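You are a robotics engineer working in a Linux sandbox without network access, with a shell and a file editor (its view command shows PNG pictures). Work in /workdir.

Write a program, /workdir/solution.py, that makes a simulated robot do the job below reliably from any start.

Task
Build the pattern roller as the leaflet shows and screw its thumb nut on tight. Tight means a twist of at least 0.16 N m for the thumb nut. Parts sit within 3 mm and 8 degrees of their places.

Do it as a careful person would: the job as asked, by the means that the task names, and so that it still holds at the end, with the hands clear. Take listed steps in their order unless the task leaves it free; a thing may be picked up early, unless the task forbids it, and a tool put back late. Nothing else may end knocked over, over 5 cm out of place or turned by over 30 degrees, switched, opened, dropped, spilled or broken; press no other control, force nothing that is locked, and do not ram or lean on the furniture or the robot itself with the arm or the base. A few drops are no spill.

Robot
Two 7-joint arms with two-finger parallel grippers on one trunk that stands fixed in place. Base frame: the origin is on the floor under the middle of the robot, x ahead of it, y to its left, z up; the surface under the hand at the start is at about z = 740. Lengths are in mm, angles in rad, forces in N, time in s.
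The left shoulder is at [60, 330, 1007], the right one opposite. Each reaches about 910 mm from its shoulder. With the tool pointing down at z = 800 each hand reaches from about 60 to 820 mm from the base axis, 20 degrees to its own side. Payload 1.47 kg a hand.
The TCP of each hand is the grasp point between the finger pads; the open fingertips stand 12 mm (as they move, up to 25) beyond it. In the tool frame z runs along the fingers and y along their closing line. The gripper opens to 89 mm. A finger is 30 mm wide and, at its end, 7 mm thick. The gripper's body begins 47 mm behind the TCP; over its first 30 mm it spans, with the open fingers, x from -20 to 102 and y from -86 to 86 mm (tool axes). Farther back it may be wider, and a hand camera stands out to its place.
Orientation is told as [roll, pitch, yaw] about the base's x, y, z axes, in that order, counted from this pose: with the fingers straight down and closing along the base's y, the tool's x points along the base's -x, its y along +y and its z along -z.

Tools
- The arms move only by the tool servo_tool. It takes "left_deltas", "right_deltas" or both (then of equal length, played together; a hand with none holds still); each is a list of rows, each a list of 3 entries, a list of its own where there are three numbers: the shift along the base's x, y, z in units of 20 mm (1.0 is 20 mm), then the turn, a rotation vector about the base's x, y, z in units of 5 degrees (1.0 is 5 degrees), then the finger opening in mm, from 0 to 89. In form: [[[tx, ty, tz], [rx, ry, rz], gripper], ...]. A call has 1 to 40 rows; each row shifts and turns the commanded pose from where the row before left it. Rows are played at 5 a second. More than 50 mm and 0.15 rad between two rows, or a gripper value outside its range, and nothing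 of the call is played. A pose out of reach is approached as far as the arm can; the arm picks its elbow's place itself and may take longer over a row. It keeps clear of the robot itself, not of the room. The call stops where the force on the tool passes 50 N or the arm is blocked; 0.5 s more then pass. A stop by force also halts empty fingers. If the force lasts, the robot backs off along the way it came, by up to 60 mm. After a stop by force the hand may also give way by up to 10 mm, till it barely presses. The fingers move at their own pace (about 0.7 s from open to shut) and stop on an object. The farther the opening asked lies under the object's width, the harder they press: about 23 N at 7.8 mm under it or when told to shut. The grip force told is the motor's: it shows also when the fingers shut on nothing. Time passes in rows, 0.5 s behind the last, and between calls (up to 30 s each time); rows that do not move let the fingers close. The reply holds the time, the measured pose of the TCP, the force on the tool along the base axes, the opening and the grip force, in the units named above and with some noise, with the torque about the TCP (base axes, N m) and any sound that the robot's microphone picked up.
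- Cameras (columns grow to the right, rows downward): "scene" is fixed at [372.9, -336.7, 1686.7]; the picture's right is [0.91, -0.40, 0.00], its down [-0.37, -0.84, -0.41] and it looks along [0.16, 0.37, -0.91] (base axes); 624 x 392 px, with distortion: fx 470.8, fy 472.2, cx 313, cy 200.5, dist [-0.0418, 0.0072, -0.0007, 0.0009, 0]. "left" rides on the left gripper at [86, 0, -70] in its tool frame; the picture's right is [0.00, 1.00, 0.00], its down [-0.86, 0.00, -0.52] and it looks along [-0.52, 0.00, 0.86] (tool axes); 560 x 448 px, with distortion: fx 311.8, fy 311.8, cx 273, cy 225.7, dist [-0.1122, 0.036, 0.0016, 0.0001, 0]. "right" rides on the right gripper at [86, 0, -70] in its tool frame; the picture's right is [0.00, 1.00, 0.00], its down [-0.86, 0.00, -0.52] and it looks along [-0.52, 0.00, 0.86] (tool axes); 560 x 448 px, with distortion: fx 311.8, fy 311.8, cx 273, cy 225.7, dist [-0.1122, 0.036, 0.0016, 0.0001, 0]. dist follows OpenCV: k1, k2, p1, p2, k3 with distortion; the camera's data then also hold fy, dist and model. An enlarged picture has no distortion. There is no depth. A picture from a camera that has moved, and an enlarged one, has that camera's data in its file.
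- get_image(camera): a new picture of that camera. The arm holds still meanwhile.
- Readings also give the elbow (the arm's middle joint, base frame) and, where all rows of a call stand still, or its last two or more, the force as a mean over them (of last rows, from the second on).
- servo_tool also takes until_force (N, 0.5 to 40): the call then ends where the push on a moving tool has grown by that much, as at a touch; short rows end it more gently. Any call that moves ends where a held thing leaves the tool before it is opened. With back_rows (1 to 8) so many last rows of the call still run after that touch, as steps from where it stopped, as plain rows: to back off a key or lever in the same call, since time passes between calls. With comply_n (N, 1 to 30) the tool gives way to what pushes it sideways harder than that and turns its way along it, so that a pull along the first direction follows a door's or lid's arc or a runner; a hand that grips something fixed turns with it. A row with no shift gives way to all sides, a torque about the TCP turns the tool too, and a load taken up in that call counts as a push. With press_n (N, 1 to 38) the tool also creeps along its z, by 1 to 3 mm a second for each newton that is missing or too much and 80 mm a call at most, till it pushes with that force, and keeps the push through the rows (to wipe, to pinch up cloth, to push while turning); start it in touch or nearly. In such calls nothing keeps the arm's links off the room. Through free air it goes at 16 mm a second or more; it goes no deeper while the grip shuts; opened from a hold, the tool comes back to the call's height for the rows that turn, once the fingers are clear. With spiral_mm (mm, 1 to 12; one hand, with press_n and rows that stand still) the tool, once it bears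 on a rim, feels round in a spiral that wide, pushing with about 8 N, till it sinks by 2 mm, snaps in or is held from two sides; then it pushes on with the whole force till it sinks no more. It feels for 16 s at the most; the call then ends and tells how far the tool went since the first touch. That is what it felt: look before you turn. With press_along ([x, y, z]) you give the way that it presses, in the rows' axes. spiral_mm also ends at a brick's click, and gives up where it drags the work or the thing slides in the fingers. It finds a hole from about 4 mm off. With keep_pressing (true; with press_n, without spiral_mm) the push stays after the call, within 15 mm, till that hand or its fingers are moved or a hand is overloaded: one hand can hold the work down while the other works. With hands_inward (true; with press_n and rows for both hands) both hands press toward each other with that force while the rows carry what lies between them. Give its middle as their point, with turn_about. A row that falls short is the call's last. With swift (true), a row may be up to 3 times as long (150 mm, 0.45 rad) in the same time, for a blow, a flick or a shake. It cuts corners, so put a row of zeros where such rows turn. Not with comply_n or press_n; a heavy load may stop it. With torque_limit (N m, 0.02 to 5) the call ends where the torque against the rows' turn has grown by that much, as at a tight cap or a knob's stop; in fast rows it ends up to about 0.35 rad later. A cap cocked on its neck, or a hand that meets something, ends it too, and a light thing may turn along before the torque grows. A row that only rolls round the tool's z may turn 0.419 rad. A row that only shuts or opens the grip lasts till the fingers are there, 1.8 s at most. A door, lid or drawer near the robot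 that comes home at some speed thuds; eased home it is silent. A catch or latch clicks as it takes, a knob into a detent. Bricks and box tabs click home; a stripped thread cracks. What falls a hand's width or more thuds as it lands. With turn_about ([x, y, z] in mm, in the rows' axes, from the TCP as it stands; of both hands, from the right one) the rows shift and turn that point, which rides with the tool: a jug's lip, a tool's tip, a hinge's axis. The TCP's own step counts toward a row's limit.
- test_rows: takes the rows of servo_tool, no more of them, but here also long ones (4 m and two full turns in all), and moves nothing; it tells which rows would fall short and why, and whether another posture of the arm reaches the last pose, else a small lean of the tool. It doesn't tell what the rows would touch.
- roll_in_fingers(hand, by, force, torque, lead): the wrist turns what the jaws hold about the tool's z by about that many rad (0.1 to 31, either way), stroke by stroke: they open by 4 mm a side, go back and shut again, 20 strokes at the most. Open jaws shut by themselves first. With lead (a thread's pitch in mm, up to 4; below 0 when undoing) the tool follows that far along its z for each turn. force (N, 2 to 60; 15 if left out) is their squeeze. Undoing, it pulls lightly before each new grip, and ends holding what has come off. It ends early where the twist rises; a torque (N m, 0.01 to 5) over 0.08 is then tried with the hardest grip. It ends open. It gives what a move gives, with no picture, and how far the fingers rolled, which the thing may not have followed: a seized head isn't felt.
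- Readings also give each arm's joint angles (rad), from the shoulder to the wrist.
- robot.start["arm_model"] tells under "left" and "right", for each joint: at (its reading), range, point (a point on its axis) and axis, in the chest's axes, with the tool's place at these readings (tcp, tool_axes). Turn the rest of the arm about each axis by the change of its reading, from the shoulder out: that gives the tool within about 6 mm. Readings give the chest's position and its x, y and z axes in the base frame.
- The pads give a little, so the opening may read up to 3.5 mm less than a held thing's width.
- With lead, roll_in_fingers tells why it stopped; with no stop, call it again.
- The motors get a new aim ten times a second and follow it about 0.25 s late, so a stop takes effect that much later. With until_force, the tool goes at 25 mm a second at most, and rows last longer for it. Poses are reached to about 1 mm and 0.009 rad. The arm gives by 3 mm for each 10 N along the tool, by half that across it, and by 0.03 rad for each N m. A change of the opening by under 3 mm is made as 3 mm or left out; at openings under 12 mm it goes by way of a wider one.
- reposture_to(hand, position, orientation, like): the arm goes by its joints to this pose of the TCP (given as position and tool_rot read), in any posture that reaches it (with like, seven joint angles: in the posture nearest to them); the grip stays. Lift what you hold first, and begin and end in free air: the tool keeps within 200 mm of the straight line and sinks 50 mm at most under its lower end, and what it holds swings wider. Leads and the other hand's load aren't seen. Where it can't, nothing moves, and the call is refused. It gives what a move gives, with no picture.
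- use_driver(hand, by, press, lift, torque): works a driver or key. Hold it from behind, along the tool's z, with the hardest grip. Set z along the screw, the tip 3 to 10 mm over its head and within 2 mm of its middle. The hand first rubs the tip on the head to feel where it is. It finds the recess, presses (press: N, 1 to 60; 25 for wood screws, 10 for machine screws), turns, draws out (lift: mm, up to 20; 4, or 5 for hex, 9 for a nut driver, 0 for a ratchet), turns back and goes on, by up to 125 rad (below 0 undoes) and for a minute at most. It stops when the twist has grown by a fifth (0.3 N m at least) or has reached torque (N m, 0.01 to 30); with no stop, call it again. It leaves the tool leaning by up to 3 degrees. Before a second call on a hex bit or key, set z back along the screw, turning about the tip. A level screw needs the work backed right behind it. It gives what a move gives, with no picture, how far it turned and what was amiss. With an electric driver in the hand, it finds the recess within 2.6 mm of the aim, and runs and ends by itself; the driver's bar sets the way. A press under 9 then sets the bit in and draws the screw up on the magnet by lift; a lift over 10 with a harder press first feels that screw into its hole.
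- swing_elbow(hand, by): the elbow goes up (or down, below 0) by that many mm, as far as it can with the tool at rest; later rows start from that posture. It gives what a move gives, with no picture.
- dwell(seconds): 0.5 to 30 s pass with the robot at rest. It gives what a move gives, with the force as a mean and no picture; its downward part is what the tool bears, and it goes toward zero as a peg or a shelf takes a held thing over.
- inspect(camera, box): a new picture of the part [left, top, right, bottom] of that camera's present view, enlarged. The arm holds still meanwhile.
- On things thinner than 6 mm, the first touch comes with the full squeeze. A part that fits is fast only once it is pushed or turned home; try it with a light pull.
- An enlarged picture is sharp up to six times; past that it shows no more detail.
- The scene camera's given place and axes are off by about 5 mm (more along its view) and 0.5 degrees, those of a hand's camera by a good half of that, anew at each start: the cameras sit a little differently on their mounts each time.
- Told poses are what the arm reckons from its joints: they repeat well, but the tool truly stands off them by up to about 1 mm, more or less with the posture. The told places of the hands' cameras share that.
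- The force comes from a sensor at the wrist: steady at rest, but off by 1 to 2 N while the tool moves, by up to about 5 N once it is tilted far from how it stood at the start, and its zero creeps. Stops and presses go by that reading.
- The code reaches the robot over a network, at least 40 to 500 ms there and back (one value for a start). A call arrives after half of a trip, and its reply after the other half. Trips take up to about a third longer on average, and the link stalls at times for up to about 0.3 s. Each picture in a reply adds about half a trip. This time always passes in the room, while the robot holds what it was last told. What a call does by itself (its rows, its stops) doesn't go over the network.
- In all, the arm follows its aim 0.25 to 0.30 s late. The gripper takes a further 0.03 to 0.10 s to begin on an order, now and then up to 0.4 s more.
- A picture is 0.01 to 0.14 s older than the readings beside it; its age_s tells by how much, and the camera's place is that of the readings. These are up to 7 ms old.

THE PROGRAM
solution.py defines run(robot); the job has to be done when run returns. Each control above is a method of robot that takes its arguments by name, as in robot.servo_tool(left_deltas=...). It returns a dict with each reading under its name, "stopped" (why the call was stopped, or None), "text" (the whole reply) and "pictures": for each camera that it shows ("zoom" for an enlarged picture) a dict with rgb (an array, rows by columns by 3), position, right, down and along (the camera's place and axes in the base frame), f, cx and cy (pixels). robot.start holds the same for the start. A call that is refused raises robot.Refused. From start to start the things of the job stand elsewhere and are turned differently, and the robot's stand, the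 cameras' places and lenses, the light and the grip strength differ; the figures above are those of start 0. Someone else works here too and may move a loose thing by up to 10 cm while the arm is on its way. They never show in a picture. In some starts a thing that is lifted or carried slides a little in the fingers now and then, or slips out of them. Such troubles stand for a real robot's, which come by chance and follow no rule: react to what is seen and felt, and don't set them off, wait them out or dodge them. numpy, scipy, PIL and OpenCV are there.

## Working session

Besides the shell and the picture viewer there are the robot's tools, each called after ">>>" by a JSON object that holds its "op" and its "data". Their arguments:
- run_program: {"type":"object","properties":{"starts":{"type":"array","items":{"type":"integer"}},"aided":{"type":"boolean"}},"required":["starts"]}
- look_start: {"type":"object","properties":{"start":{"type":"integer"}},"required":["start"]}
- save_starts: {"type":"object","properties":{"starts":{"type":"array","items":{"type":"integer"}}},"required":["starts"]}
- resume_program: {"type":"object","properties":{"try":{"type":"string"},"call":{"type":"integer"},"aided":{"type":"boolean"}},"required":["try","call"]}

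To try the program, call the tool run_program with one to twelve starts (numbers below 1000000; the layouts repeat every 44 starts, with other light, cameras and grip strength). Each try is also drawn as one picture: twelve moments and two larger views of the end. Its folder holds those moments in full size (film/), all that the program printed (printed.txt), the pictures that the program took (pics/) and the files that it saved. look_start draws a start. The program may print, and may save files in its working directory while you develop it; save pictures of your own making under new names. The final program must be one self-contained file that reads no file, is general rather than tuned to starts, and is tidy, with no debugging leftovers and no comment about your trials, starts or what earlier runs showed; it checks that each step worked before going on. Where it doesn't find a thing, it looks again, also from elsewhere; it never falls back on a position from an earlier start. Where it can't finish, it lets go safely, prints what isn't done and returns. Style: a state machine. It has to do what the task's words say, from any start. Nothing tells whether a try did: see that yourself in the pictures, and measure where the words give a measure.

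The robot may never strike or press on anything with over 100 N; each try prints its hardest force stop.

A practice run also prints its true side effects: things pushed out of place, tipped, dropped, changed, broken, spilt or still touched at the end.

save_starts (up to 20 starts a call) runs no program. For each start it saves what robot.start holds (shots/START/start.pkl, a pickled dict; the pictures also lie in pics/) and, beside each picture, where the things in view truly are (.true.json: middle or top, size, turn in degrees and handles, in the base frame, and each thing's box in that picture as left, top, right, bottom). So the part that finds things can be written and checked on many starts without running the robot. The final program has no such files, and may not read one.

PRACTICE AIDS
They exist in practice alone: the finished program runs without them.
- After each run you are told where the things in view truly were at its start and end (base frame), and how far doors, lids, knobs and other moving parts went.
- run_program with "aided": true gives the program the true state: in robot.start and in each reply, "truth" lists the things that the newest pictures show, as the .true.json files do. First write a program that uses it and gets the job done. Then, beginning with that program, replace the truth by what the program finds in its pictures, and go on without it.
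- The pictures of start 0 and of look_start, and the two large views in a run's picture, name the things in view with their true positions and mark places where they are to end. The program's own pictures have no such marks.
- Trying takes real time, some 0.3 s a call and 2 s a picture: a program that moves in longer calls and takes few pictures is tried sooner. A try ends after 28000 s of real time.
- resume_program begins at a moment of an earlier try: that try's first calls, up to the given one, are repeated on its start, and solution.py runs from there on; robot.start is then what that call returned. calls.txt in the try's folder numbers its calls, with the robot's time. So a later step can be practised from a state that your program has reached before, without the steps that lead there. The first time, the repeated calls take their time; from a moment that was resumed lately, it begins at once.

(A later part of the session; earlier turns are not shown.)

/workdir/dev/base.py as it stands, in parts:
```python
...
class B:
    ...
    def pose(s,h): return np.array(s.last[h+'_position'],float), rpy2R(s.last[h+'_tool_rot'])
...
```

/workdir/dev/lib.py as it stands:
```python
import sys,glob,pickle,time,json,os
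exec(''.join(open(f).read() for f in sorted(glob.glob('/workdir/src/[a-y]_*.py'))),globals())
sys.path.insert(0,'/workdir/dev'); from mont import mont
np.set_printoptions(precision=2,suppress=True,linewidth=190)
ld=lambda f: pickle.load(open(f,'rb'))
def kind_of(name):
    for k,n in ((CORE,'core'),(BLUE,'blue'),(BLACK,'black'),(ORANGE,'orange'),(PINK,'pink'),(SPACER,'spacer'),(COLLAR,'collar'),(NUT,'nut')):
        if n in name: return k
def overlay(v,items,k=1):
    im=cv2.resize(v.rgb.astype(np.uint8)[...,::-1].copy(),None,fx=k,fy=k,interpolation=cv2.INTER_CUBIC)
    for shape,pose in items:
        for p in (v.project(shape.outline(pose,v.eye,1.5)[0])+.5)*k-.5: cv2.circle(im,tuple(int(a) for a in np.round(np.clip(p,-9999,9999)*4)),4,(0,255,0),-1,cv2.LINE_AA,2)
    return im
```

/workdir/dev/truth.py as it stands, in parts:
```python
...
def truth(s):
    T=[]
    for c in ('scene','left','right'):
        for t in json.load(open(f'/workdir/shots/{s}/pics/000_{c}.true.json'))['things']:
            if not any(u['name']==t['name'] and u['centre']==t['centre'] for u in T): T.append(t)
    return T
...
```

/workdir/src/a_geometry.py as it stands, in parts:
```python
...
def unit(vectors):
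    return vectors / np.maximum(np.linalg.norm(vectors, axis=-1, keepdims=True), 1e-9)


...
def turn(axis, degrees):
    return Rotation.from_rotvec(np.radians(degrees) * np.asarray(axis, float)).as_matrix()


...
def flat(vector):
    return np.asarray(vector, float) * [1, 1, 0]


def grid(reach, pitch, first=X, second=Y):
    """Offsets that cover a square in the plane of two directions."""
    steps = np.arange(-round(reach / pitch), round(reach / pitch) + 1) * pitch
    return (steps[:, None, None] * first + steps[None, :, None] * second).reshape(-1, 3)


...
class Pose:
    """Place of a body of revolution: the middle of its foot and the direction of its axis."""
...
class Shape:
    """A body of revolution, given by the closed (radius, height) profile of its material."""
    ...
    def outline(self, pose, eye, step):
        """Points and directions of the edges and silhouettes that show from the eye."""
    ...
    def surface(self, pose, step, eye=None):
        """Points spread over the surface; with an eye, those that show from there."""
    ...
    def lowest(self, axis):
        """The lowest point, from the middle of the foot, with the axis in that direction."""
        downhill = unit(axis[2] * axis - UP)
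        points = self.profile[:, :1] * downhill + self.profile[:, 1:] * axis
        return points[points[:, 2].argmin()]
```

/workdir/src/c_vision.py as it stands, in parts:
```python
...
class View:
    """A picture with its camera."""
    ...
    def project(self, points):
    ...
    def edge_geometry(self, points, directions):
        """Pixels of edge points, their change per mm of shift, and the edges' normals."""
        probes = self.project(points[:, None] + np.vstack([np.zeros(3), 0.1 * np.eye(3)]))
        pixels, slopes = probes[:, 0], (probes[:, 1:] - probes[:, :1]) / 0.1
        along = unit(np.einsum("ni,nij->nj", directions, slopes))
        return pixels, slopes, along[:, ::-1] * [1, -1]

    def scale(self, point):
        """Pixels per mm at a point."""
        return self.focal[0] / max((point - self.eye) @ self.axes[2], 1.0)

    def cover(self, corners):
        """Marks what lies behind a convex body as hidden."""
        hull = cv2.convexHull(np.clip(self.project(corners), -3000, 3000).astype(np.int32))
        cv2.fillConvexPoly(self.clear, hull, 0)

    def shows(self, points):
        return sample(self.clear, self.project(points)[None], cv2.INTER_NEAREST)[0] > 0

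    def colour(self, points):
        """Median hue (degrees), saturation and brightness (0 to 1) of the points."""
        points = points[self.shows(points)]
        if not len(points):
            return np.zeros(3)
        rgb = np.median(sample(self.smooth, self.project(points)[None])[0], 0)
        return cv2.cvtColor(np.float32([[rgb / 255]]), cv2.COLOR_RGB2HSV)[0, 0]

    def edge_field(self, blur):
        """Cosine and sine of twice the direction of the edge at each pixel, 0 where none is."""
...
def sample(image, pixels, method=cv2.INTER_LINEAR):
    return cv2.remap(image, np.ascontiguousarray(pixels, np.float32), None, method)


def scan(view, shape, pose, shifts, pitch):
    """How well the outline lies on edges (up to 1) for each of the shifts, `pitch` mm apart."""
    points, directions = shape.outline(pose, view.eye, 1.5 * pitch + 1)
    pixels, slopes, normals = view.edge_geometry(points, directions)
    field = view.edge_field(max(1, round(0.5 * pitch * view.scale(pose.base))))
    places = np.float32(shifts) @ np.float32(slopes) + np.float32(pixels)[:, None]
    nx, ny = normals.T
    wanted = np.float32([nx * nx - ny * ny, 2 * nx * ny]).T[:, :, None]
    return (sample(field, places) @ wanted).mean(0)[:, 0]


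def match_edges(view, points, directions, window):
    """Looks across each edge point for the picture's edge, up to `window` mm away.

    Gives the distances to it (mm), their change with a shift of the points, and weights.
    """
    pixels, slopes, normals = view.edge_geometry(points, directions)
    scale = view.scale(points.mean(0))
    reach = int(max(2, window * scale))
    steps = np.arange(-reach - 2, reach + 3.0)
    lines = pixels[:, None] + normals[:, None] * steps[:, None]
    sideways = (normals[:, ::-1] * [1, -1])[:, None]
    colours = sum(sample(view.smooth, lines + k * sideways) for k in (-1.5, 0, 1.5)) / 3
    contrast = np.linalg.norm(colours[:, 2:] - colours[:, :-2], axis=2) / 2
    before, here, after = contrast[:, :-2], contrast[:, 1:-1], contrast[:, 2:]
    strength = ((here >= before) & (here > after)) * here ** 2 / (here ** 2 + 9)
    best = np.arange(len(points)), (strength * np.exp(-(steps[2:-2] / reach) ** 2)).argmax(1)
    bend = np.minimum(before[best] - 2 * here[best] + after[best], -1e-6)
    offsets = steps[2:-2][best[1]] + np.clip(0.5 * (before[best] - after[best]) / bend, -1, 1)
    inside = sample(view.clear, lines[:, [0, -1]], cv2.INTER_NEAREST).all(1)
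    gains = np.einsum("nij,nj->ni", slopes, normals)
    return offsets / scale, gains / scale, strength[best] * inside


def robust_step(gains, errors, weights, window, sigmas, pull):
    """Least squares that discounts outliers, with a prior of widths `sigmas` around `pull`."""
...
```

```bash
cd /workdir && cat > src/d_bench.py <<'E'
# ----------------------------------------------------------------------------- the work bench

TABLE_TOP, BOARD_TOP = 740.0, 749.0
DISC_TOP, SHOULDER, AXLE_TIP = 754.0, 854.0, 865.0
THREAD = [(3, SHOULDER), (3, AXLE_TIP - 0.8), (2.2, AXLE_TIP), (0, AXLE_TIP)]


def on_board(profile, plain=()):
    return Shape(np.array(profile) - [0, BOARD_TOP], plain)


BARE_FRAME = on_board([(0, BOARD_TOP), (22, BOARD_TOP), (22, DISC_TOP), (4, DISC_TOP),
                       (4, SHOULDER), *THREAD], plain=(1,))


class Bench:
    """The work board and what is fixed on it, laid out from the axle along the frame's handle."""
    BOARD = (-70, 210, -310, 310)
    HANDLE_MIDDLE, HANDLE_TOP = 130, 772
    # from, to along the handle; from, to across it; top
    BLOCKS = ((-31, 13, -31, 31, DISC_TOP), (13, 75, -11, 11, DISC_TOP),
              (74, 194, -15, 15, HANDLE_TOP + 1), (99, 171, -24, 24, 769), (26, 35, 106, 115, 775))
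    LEAFLET_FOOT, LEAFLET_SLOPE = 235, 1.2

    def __init__(self, axle, handle):
        self.axle = np.r_[axle[:2], BOARD_TOP]
        along = unit(flat(handle - axle))
        self.axes = np.array([along, np.cross(UP, along), UP])

    def world(self, local):
        return flat(self.axle) + np.asarray(local, float) @ self.axes

    def local(self, points):
        return (points - flat(self.axle)) @ self.axes.T

    def inside_board(self, points):
        """How far points lie inside the board's edge; below 0 outside."""
        u, w, _ = np.moveaxis(self.local(points), -1, 0)
        u0, u1, w0, w1 = self.BOARD
        return np.min([u - u0, u1 - u, w - w0, w1 - w], 0)

    def ground(self, points):
        return np.where(self.inside_board(points) > 0, BOARD_TOP, TABLE_TOP)

    def rest(self, shape, middles, axis):
        """Where the foot of a body is that lies on the ground, its middle over these points."""
        low = shape.lowest(axis)
        bases = flat(middles - axis * shape.height / 2)
        return bases + (self.ground(bases + low) - low[2])[..., None] * UP

    def tiles(self, size, margin):
        """Middles of squares that cover the board and a margin, up to the leaflet."""
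        u0, _, w0, w1 = self.BOARD
        us = np.arange(self.LEAFLET_FOOT - size / 2, u0 - margin - size / 2, -size)
        count = np.ceil((w1 - w0 + 2 * margin) / size)
        ws = (np.arange(count) - (count - 1) / 2) * size
        return self.world([(u, w, BOARD_TOP) for u, w in product(us, ws)])

    def fixtures(self):
        """Points on the tops of the frame, its cleats, the peg and the leaflet."""
        points = [(u, w, top) for u0, u1, w0, w1, top in self.BLOCKS
                  for u in np.linspace(u0, u1, (u1 - u0) // 4 + 2)
                  for w in np.linspace(w0, w1, (w1 - w0) // 4 + 2)]
        points += [(self.LEAFLET_FOOT + run, w, TABLE_TOP + self.LEAFLET_SLOPE * run)
                   for run in range(0, 200, 10) for w in range(-300, 301, 10)]
        return self.world(points)


def find_frame(views):
    """The bench, from the frame's teal handle and the axle at one end of it; or None."""
    best, best_score = None, 0.3
    shifts = grid(14, 1.5)
    for handle, direction in sorted(teal_bars(views), key=lambda bar: bar[2])[:6]:
        pass
    return best


def teal_bars(views):
    pass

E
python3 - <<'E'
import re
s=open('/workdir/src/d_bench.py').read()
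s=s[:s.index('def find_frame')]
s+='''def teal_bars(view):
    """Middles and directions of teal patches that have the size of the frame's handle."""
    pitch, reach = 1.5, 300
    plane = np.r_[view.eye[:2], Bench.HANDLE_TOP] + grid(reach, pitch)
    plane = plane.reshape(-1, round(2 * reach / pitch) + 1, 3)
    hue, saturation, brightness = cv2.split(
        cv2.cvtColor(sample(view.smooth, view.project(plane)) / 255, cv2.COLOR_RGB2HSV))
    teal = (hue > 155) & (hue < 200) & (saturation > 0.25) & (brightness > 0.12)
    teal = cv2.morphologyEx(np.uint8(teal), cv2.MORPH_OPEN, np.ones((7, 7), np.uint8))
    count, labels = cv2.connectedComponents(teal)
    for label in range(1, count):
        patch = plane[labels == label]
        variances, directions = np.linalg.eigh(np.cov(patch[:, :2].T))
        width, length = np.sqrt(12 * variances)
        if 15 < width < 45 and 95 < length < 125:
            yield patch.mean(0), np.r_[directions[:, 1], 0]


def find_frame(views):
    """The bench, from the handle and the axle beyond one of its ends; None if not seen."""
    bars = [(np.linalg.norm(view.eye - middle), middle, direction)
            for view in views for middle, direction in teal_bars(view)]
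    shifts = grid(14, 1.5)
    for (_, middle, direction), end in product(sorted(bars, key=lambda bar: bar[0]), (-1, 1)):
        base = np.r_[(middle + end * Bench.HANDLE_MIDDLE * direction)[:2], BOARD_TOP]
        scores = vote(views, BARE_FRAME, Pose(base, UP), shifts, 1.5)
        if scores.max() > FRAME_SCORE:
            return Bench(base + shifts[scores.argmax()], middle)
    return None


def vote(views, shape, pose, shifts, pitch):
    """`scan` over a square of shifts in the nearest views; the best two of them count."""
    side = round(np.sqrt(len(shifts)))
    near = sorted((view for view in views if view.frames(pose.base)),
                  key=lambda view: np.linalg.norm(view.eye - pose.base))[:3]
    if not near:
        return np.zeros(len(shifts))
    scores = [scan(view, shape, pose, shifts, pitch).reshape(side, side) for view in near]
    lenient = [(score + cv2.dilate(score, np.ones((3, 3), np.uint8))) / 2 for score in scores]
    return np.sort(lenient, axis=0)[-2:].mean(0).ravel()


def leanings(tilts, count):
    """Directions of an axis that leans by each of the tilts to `count` sides."""
    return [turn(UP, 360 * side / count) @ turn(Y, tilt) @ UP
            for tilt in tilts for side in range(count if tilt % 180 else 1)]


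def candidates(views, bench, shape, axes, tiles):
    """Resting poses of a shape that show in the views, as (score, pose), the best first."""
    pitch = 2.0
    square = grid(TILE / 2, pitch)
    side = round(np.sqrt(len(square)))
    found = []
    for tile, axis in product(tiles, axes):
        bases = bench.rest(shape, tile + square, axis)
        central = Pose(bases[len(bases) // 2], axis)
        scores = vote(views, shape, central, bases - central.base, pitch)
        peaks = cv2.dilate(scores.reshape(side, side), np.ones((9, 9), np.uint8)).ravel()
        found += [(float(scores[index]), Pose(bases[index], axis))
                  for index in np.flatnonzero((scores == peaks) & (scores > CANDIDATE_SCORE))]
    return sorted(found, key=lambda entry: -entry[0])


def colour_of(views, shape, pose):
    view = min(views, key=lambda view: np.linalg.norm(view.eye - pose.base)
               + 1000 * (not view.shows(pose.base[None])[0]))
    return view.colour(shape.surface(pose, 3.0, view.eye))

'''
s=s.replace('THREAD = [','TILE = 72\nFRAME_SCORE, CANDIDATE_SCORE = 0.3, 0.25\nTHREAD = [')
open('/workdir/src/d_bench.py','w').write(s)
s=open('/workdir/src/c_vision.py').read()
s=s.replace('''    def shows(self, points):''','''    def frames(self, point):
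        pixel = self.project(point)
        return bool(np.all(pixel > 0) and np.all(pixel < self.clear.shape[::-1]))

    def shows(self, points):''')
open('/workdir/src/c_vision.py','w').write(s)
E
cat > src/e_gripper.py <<'E'
# ------------------------------------------------------------------------------- the gripper

OPEN = 89.0
PAD_HALF_WIDTH = 15.0
CAMERA_AT = np.array([86.0, 0.0, -70.0])
CAMERA_AXES = np.array([[0, 1, 0], [-0.8557, 0, -0.5174], [-0.5174, 0, 0.8557]])
DOWN = np.diag([1.0, -1.0, -1.0])   # fingers down, the camera on the far side


def tip_reach(gap):
    """How far the fingertips stand beyond the TCP; they swing on links."""
    return np.sqrt(55 ** 2 - ((gap - 18) / 2) ** 2) - 29.8


def finger_boxes(gap, tip):
    """The fingers on one side, as x from, x to, |y| from, |y| to and the z where each begins."""
    inner = gap / 2
    return np.array([(-15, 15, inner, inner + 8, tip), (-15, 15, inner, inner + 14, tip - 12),
                     (-18, 18, inner, inner + 28, tip - 36), (-20, 20, inner, inner + 46, tip - 52)])


BODY_BOXES = np.array([(-22, 28, -52, 52, -47), (-37, 37, -52, 52, -62), (-58, 0, -13, 13, -83),
                       (68, 110, -15, 15, -59), (0, 110, -15, 15, -88), (-70, 70, -70, 70, -150)])


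def clearance(points, boxes):
    """Least distance from points in the tool's axes to boxes that reach back without end."""
    if not len(points):
        return np.inf
    x, y, z = points[:, :1], np.abs(points[:, 1:2]), points[:, 2:]
    x0, x1, y0, y1, front = boxes.T
    beyond = np.array([np.maximum(x0 - x, x - x1), np.maximum(y0 - y, y - y1), z - front])
    outside = np.linalg.norm(np.maximum(beyond, 0), axis=0)
    return float(np.where(outside > 0, outside, beyond.max(0)).min())


def fingertip_edges():
    """Edges of the open fingertips that stand out against the ground, in the tool's axes."""
    inner = 44.4
    lines = np.array([[(-10, inner, 10.75), (10, inner, 10.75)],
                      [(-14.4, inner, 4.5), (-14.4, inner, -11.5)],
                      [(15.2, inner + 2.8, 10.65), (15.2, inner + 5.5, 10.65)],
                      [(15.2, inner + 7.6, 8.5), (15.2, inner + 7.6, 2.5)]])
    start, end = np.concatenate([lines, lines * [1, -1, 1]]).transpose(1, 0, 2)
    share = np.linspace(0, 1, 12)[:, None, None]
    return ((start + share * (end - start)).reshape(-1, 3),
            np.tile(unit(end - start), (len(share), 1)))


def in_tool_axes(picture):
    right, down, along = CAMERA_AXES
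    return {**picture, "position": CAMERA_AT, "right": right, "down": down, "along": along}


def camera_offset(pictures):
    """How far a hand camera sits off its told place, from the open fingers in its pictures."""
    points, directions = fingertip_edges()
    views = [View(in_tool_axes(picture)) for picture in pictures]
    shifts = np.array(list(product(np.arange(-9.0, 9.1), repeat=3)))
    shift = shifts[sum(edge_scores(view, points, directions, shifts, 1.0)
                       for view in views).argmax()]
    for window in (2, 1.5, 1, 0.8, 0.6, 0.6):
        matches = [match_edges(view, points + shift, directions, window) for view in views]
        errors, gains, weights = map(np.concatenate, zip(*matches))
        shift = shift + robust_step(gains, errors, weights, window, np.full(3, 5.0), -shift)
    return -shift

E
python3 - <<'E'
s=open('/workdir/src/c_vision.py').read()
a=s.index('def scan('); b=s.index('def match_edges')
s=s[:a]+'''def edge_scores(view, points, directions, shifts, pitch):
    """How well the points lie on edges (up to 1) for each of the shifts, `pitch` mm apart."""
    pixels, slopes, normals = view.edge_geometry(points, directions)
    field = view.edge_field(max(1, round(0.5 * pitch * view.scale(points.mean(0)))))
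    places = np.float32(shifts) @ np.float32(slopes) + np.float32(pixels)[:, None]
    nx, ny = normals.T
    wanted = np.float32([nx * nx - ny * ny, 2 * nx * ny]).T[:, :, None]
    return (sample(field, places) @ wanted).mean(0)[:, 0]


def scan(view, shape, pose, shifts, pitch):
    return edge_scores(view, *shape.outline(pose, view.eye, 1.5 * pitch + 1), shifts, pitch)


'''+s[b:]
open('/workdir/src/c_vision.py','w').write(s)
E
cat >> dev/lib.py <<'E'
def hand_view(pic,offset,gap=89):
    R=np.array([pic['right'],pic['down'],pic['along']]).T@CAMERA_AXES
    v=View(pic,R@offset)
    if 'dist' in pic:
        tcp=np.array(pic['position'])-R@CAMERA_AT
        for x0,x1,y0,y1,z in finger_boxes(gap,tip_reach(gap))[:3]:
            for s in(1,-1): v.cover(tcp+np.array(list(product((x0-1,x1+1),(s*(y0-1),s*(y1+1)),(z+1,z-25))))@R.T)
    return v
def survey_views(st):
    D=[ld(f) for f in sorted(glob.glob(f'/workdir/runs/009_start{st}/*survey.pkl'))]
    off={h:camera_offset([d['pic'] for d in D if d['hand']==h]) for h in('left','right')}
    return [hand_view(d['pic'],off[d['hand']]) for d in D],off
E
cat > dev/t1.py <<'E'
import sys; sys.path.insert(0,'dev')
from lib import *
for st in (1,2,5,7,9,15,26,28,30,33):
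    T=ld(f'runs/009_start{st}/truth.pk'); t0=time.time(); V,off=survey_views(st); t1=time.time(); b=find_frame(V); t2=time.time()
    fr=[t for t in T if 'frame' in t['name']]
    print('==',st,off['left'],off['right'],b.axle[:2]-(np.array(fr[0]['centre'][:2])-[81.5,0] if fr else 0),'yaw',np.degrees(b.axes[0,1]).round(2),'t',round(t1-t0,1),round(t2-t1,1))
    tiles=b.tiles(TILE,110)
    for nm,sh in (('ring',PATTERN_RING),('spacer',SPACER.shape),('collar',COLLAR.shape),('nut',NUT.shape),('core',CORE.shape)):
        t0=time.time(); C=candidates(V,b,sh,[UP],tiles); keep=[]
        for sc,p in C:
            if all(np.linalg.norm(p.base-q.base)>15 for _,q in keep): keep.append((sc,p))
        o=[]
        for sc,p in keep[:6 if nm in('ring','spacer') else 4]:
            t=min(T,key=lambda t:np.linalg.norm(np.array(t['centre'][:2])-p.base[:2])); d=np.linalg.norm(np.array(t['centre'][:2])-p.base[:2]); c=colour_of(V,sh,p)
            k=kind_of(t['name'])
            o.append(f"{sc:.2f} {(k.name[:6] if k else 'x') if d<20 else '-'}{'^' if t['tilt'] and d<20 else ''}({d:.0f}) {c[0]:.0f}/{c[1]:.2f}/{c[2]:.2f}")
        print('  ',nm,f'{time.time()-t0:.1f}s',' | '.join(o))
E
python3 dev/t1.py
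```

```text
== 1 [ 0.55  1.3  -1.4 ] [-0.6   0.39  0.44] [-0.08  0.09] yaw -0.49 t 0.4 0.4
   ring 0.8s 0.84 pink r(1) 341/0.48/0.83 | 0.82 orange(0) 25/0.57/0.86 | 0.80 blue r(1) 209/0.60/0.68 | 0.64 black (1) 24/0.04/0.24 | 0.53 end co(2) 58/0.07/0.49 | 0.40 spacer(2) 48/0.12/0.65
   spacer 0.6s 0.85 spacer(1) 31/0.38/0.72 | 0.83 spacer(2) 32/0.39/0.60 | 0.79 spacer(1) 39/0.37/0.54 | 0.58 end co(1) 50/0.08/0.81 | 0.52 thumb (2) 50/0.18/0.46 | 0.38 blue r(3) 209/0.62/0.72
   collar 0.6s 0.89 end co(2) 51/0.09/0.71 | 0.67 spacer(1) 45/0.18/0.59 | 0.64 spacer(2) 48/0.18/0.50 | 0.63 spacer(3) 44/0.34/0.55
   nut 0.6s 0.84 thumb (1) 48/0.54/0.65 | 0.58 spacer(4) 44/0.33/0.67 | 0.56 spacer(3) 35/0.43/0.60 | 0.51 spacer(5) 31/0.37/0.52
   core 0.7s 0.34 spacer(2) 54/0.28/0.70 | 0.33 spacer(1) 37/0.43/0.59 | 0.32 spacer(2) 52/0.28/0.56 | 0.31 end co(1) 65/0.06/0.53
== 2 [ 4.56 -0.55 -3.54] [-2.04 -1.02 -1.6 ] [ 2.19 -1.19] yaw 0.37 t 0.4 0.3
   ring 0.8s 0.84 pink r(3) 338/0.47/0.91 | 0.82 orange(4) 25/0.60/0.85 | 0.81 blue r(2) 213/0.59/0.73 | 0.69 black (2) 318/0.07/0.23 | 0.52 end co(2) 22/0.06/0.59 | 0.44 spacer(3) 38/0.23/0.64
   spacer 0.6s 0.83 spacer(3) 30/0.40/0.78 | 0.83 spacer(2) 31/0.34/0.71 | 0.80 spacer(3) 31/0.42/0.56 | 0.65 end co(2) 22/0.08/0.94 | 0.52 core(2) 29/0.06/0.71 | 0.43 thumb ^(4) 35/0.53/0.66
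   collar 0.7s 0.92 end co(2) 21/0.08/0.85 | 0.67 spacer(4) 27/0.34/0.71 | 0.66 spacer(2) 38/0.12/0.58 | 0.65 spacer(3) 36/0.26/0.47
   nut 0.7s 0.69 thumb ^(2) 43/0.56/0.72 | 0.60 spacer(7) 27/0.35/0.65 | 0.59 spacer(5) 31/0.44/0.72 | 0.54 spacer(5) 30/0.44/0.57
   core 0.7s 0.68 core(2) 37/0.07/0.69 | 0.45 spacer(4) 20/0.29/0.52 | 0.34 end co(2) 23/0.08/0.64 | 0.33 spacer(2) 49/0.21/0.69
== 5 [ 1.18  2.23 -1.75] [-0.22  0.89 -0.15] [0.81 0.5 ] yaw 0.49 t 0.3 0.3
   ring 0.8s 0.82 pink r(0) 335/0.45/0.73 | 0.82 blue r(2) 211/0.56/0.74 | 0.76 orange(2) 24/0.65/0.95 | 0.66 black (1) 201/0.07/0.19 | 0.43 end co(1) 156/0.07/0.51 | 0.42 spacer(1) 34/0.25/0.57
   spacer 0.6s 0.83 spacer(1) 36/0.30/0.53 | 0.81 spacer(3) 28/0.41/0.59 | 0.61 spacer^(3) 34/0.39/0.66 | 0.60 end co(1) 150/0.04/0.78 | 0.49 core(3) 35/0.11/0.99 | 0.46 thumb (5) 51/0.17/0.57
   collar 0.6s 0.89 end co(1) 152/0.04/0.75 | 0.63 spacer(1) 59/0.15/0.47 | 0.63 spacer(1) 36/0.32/0.52 | 0.47 spacer^(1) 32/0.37/0.59
   nut 0.6s 0.87 thumb (1) 55/0.27/0.73 | 0.57 spacer(5) 41/0.23/0.47 | 0.53 spacer(4) 29/0.43/0.56 | 0.52 spacer^(5) 38/0.32/0.47
   core 0.7s 0.73 core(1) 38/0.11/0.99 | 0.32 spacer(1) 53/0.26/0.50 | 0.32 end co(3) 156/0.06/0.56 | 0.31 spacer(1) 34/0.42/0.62
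== 7 [ 3.08  1.15 -5.05] [ 0.73 -0.82  0.94] [ 0.15 -1.01] yaw 0.51 t 0.4 0.3
   ring 0.8s 0.89 pink r(1) 340/0.49/0.96 | 0.79 blue r(1) 211/0.58/0.59 | 0.78 orange(2) 24/0.63/0.94 | 0.65 black (3) 311/0.03/0.26 | 0.50 end co(3) 65/0.04/0.57 | 0.44 spacer(2) 49/0.18/0.62
   spacer 0.6s 0.88 spacer(1) 31/0.38/0.76 | 0.81 spacer(4) 28/0.48/0.72 | 0.76 spacer(3) 29/0.48/0.52 | 0.62 end co(1) 51/0.05/0.99 | 0.58 core(3) 50/0.06/0.90 | 0.41 thumb ^(3) 38/0.65/0.60
   collar 0.6s 0.91 end co(1) 51/0.04/0.89 | 0.67 spacer(2) 31/0.14/0.56 | 0.60 spacer(1) 32/0.42/0.48 | 0.58 spacer(2) 26/0.38/0.68
   nut 0.6s 0.64 thumb ^(3) 36/0.68/0.58 | 0.59 spacer(6) 26/0.46/0.69 | 0.58 spacer(5) 32/0.28/0.58 | 0.53 spacer(5) 29/0.54/0.52
   core 0.7s 0.76 core(3) 41/0.12/0.88 | 0.40 spacer(2) 32/0.30/0.56 | 0.36 spacer(4) 37/0.43/0.70 | 0.32 spacer(3) 33/0.44/0.49
== 9 [-0.24  0.3  -1.32] [ 1.6   1.01 -0.11] [-0.21  1.48] yaw 0.29 t 0.3 0.3
   ring 0.5s 0.84 pink r(1) 337/0.50/0.86 | 0.81 orange(2) 22/0.66/0.58 | 0.79 blue r(2) 215/0.59/0.54 | 0.68 black (1) 302/0.04/0.22 | 0.42 end co(0) 33/0.03/0.54 | 0.37 spacer(3) 39/0.08/0.58
   spacer 0.4s 0.85 spacer(1) 30/0.42/0.61 | 0.82 spacer(1) 31/0.33/0.61 | 0.81 spacer(2) 33/0.37/0.56 | 0.56 end co(2) 33/0.03/0.88 | 0.53 core(2) 24/0.11/0.64 | 0.52 thumb (4) 47/0.56/0.61
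   collar 0.4s 0.88 end co(0) 30/0.03/0.79 | 0.67 spacer(1) 29/0.22/0.51 | 0.66 spacer(2) 49/0.16/0.53 | 0.62 spacer(0) 40/0.26/0.50
   nut 0.4s 0.86 thumb (1) 43/0.66/0.62 | 0.59 spacer(4) 37/0.36/0.57 | 0.57 spacer(3) 31/0.39/0.53 | 0.54 spacer(5) 31/0.35/0.63
   core 0.5s 0.72 core(0) 19/0.13/0.62 | 0.35 spacer(1) 46/0.25/0.57 | 0.34 spacer(1) 43/0.32/0.58 | 0.32 spacer(2) 42/0.30/0.57
== 15 [1.85 0.25 1.27] [-0.27 -2.04 -1.85] [0.55 1.45] yaw 0.61 t 0.3 0.2
   ring 0.6s 0.83 pink r(3) 336/0.48/0.83 | 0.81 orange(1) 21/0.67/0.63 | 0.81 blue r(1) 214/0.60/0.63 | 0.63 black (3) 284/0.04/0.25 | 0.50 end co(2) 45/0.03/0.55 | 0.38 spacer(0) 31/0.11/0.59
   spacer 0.5s 0.83 spacer(2) 28/0.40/0.69 | 0.76 spacer(2) 30/0.46/0.58 | 0.57 spacer^(1) 17/0.32/0.54 | 0.55 end co(4) 37/0.04/0.91 | 0.54 thumb (3) 38/0.59/0.53 | 0.43 core(3) 19/0.10/0.69
   collar 0.5s 0.87 end co(4) 29/0.04/0.83 | 0.66 spacer(2) 31/0.21/0.55 | 0.49 spacer(2) 31/0.34/0.48 | 0.47 spacer^(1) 21/0.34/0.59
   nut 0.4s 0.84 thumb (2) 42/0.65/0.50 | 0.58 spacer(4) 31/0.37/0.69 | 0.55 spacer^(5) 27/0.44/0.70 | 0.53 spacer(2) 30/0.45/0.59
   core 0.5s 0.62 core(2) 20/0.09/0.64 | 0.38 spacer(2) 29/0.49/0.51 | 0.37 end co(6) 40/0.03/0.74 | 0.35 spacer(2) 41/0.24/0.61
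== 26 [ 2.32 -1.73 -4.57] [-0.78 -1.98 -4.8 ] [ 1.01 -0.66] yaw -0.69 t 0.2 0.2
   ring 0.6s 0.91 pink r(2) 335/0.49/0.92 | 0.80 orange(2) 26/0.58/0.73 | 0.80 blue r(1) 214/0.63/0.65 | 0.70 black (2) 243/0.06/0.27 | 0.48 end co(1) 188/0.01/0.64 | 0.39 spacer(3) 61/0.17/0.44
   spacer 0.5s 0.84 spacer(3) 39/0.33/0.55 | 0.82 spacer(3) 36/0.31/0.49 | 0.77 spacer(3) 37/0.34/0.61 | 0.60 end co(1) 310/0.00/0.99 | 0.55 core(2) 34/0.04/0.84 | 0.40 orange(2) 26/0.62/0.81
   collar 0.5s 0.89 end co(2) 37/0.01/0.96 | 0.60 spacer(2) 57/0.14/0.49 | 0.57 spacer(3) 29/0.20/0.45 | 0.56 spacer(3) 47/0.23/0.48
   nut 0.4s 0.56 spacer(8) 80/0.07/0.36 | 0.55 spacer(6) 41/0.33/0.49 | 0.49 spacer(7) 47/0.25/0.52 | 0.44 thumb ^(2) 39/0.65/0.49
   core 0.6s 0.70 core(2) 35/0.08/0.87 | 0.41 spacer(2) 38/0.29/0.37 | 0.41 spacer(2) 37/0.32/0.39 | 0.34 end co(1) 178/0.02/0.74
== 28 [ 4.61  0.07 -5.9 ] [ 0.45 -1.87 -2.07] [0.79 1.03] yaw 0.13 t 0.3 0.2
   ring 0.6s 0.81 orange(1) 25/0.65/0.57 | 0.80 pink r(3) 341/0.49/0.70 | 0.78 blue r(1) 212/0.59/0.57 | 0.69 black (2) 299/0.02/0.23 | 0.49 end co(1) 82/0.03/0.49 | 0.33 spacer(2) 58/0.09/0.53
   spacer 0.4s 0.83 spacer(3) 32/0.39/0.60 | 0.77 spacer(2) 32/0.44/0.44 | 0.62 end co(1) 57/0.04/0.84 | 0.51 thumb (3) 44/0.27/0.59 | 0.47 core(3) 39/0.12/0.62 | 0.39 orange(1) 23/0.69/0.63
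   collar 0.4s 0.89 end co(1) 49/0.05/0.78 | 0.63 spacer(3) 48/0.19/0.50 | 0.51 spacer(2) 46/0.31/0.39 | 0.45 thumb (5) 51/0.10/0.51
   nut 0.4s 0.84 thumb (3) 54/0.37/0.80 | 0.54 spacer(4) 35/0.43/0.67 | 0.47 spacer(6) 38/0.37/0.38 | 0.45 end co(5) 59/0.04/0.69
   core 0.5s 0.74 core(1) 41/0.13/0.61 | 0.34 spacer(3) 55/0.27/0.55 | 0.32 end co(3) 102/0.02/0.56 | 0.29 -(67) 42/0.06/0.60
== 30 [-4.13 -1.28  1.2 ] [-1.81  0.07 -1.23] [-1.39  1.18] yaw -0.69 t 0.4 0.3
   ring 0.6s 0.85 blue r(2) 211/0.59/0.73 | 0.84 pink r(1) 336/0.47/0.95 | 0.82 orange(1) 24/0.61/0.85 | 0.68 black (2) 269/0.06/0.28 | 0.42 spacer(3) 43/0.24/0.55 | 0.41 end co(3) 17/0.02/0.64
   spacer 0.4s 0.86 spacer(2) 33/0.40/0.67 | 0.83 spacer(2) 31/0.34/0.65 | 0.80 spacer(3) 28/0.38/0.66 | 0.58 end co(1) 39/0.01/1.00 | 0.52 core(0) 33/0.05/0.79 | 0.39 orange(1) 24/0.64/0.94
   collar 0.4s 0.87 end co(1) 39/0.04/0.94 | 0.67 spacer(2) 51/0.25/0.60 | 0.67 spacer(2) 32/0.32/0.59 | 0.55 spacer(3) 23/0.30/0.65
   nut 0.4s 0.59 spacer(4) 32/0.41/0.80 | 0.58 spacer(4) 32/0.40/0.64 | 0.57 spacer(3) 41/0.38/0.64 | 0.45 end co(5) 56/0.01/0.93
   core 0.5s 0.70 core(2) 36/0.06/0.74 | 0.46 spacer(3) 30/0.36/0.46 | 0.36 spacer(5) 33/0.45/0.67 | 0.35 spacer(2) 42/0.36/0.70
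== 33 [ 0.21  0.61 -2.17] [1.16 1.13 1.84] [-0.83  0.77] yaw -0.83 t 0.3 0.2
   ring 0.6s 0.84 pink r(4) 343/0.54/0.83 | 0.78 orange(2) 22/0.69/0.64 | 0.73 blue r(2) 212/0.62/0.54 | 0.70 black (2) 12/0.16/0.21 | 0.46 end co(3) 30/0.18/0.60 | 0.34 spacer^(3) 31/0.56/0.66
   spacer 0.4s 0.76 spacer(1) 29/0.42/0.46 | 0.71 spacer^(3) 31/0.52/0.74 | 0.63 end co(3) 37/0.12/0.90 | 0.49 core(1) 42/0.10/0.80 | 0.47 thumb (2) 31/0.50/0.48 | 0.47 spacer^(1) 34/0.44/0.44
   collar 0.5s 0.92 end co(3) 37/0.12/0.82 | 0.52 spacer^(3) 25/0.53/0.66 | 0.50 spacer(1) 27/0.31/0.42 | 0.42 spacer^(1) 41/0.39/0.41
   nut 0.4s 0.83 thumb (1) 39/0.71/0.48 | 0.62 spacer^(1) 30/0.51/0.57 | 0.49 spacer(5) 21/0.31/0.37 | 0.44 end co(6) 35/0.12/0.81
   core 0.5s 0.81 core(1) 31/0.11/0.73 | 0.33 end co(3) 29/0.16/0.66 | 0.32 spacer(1) 30/0.42/0.43 | 0.29 spacer^(7) 31/0.47/0.76
```

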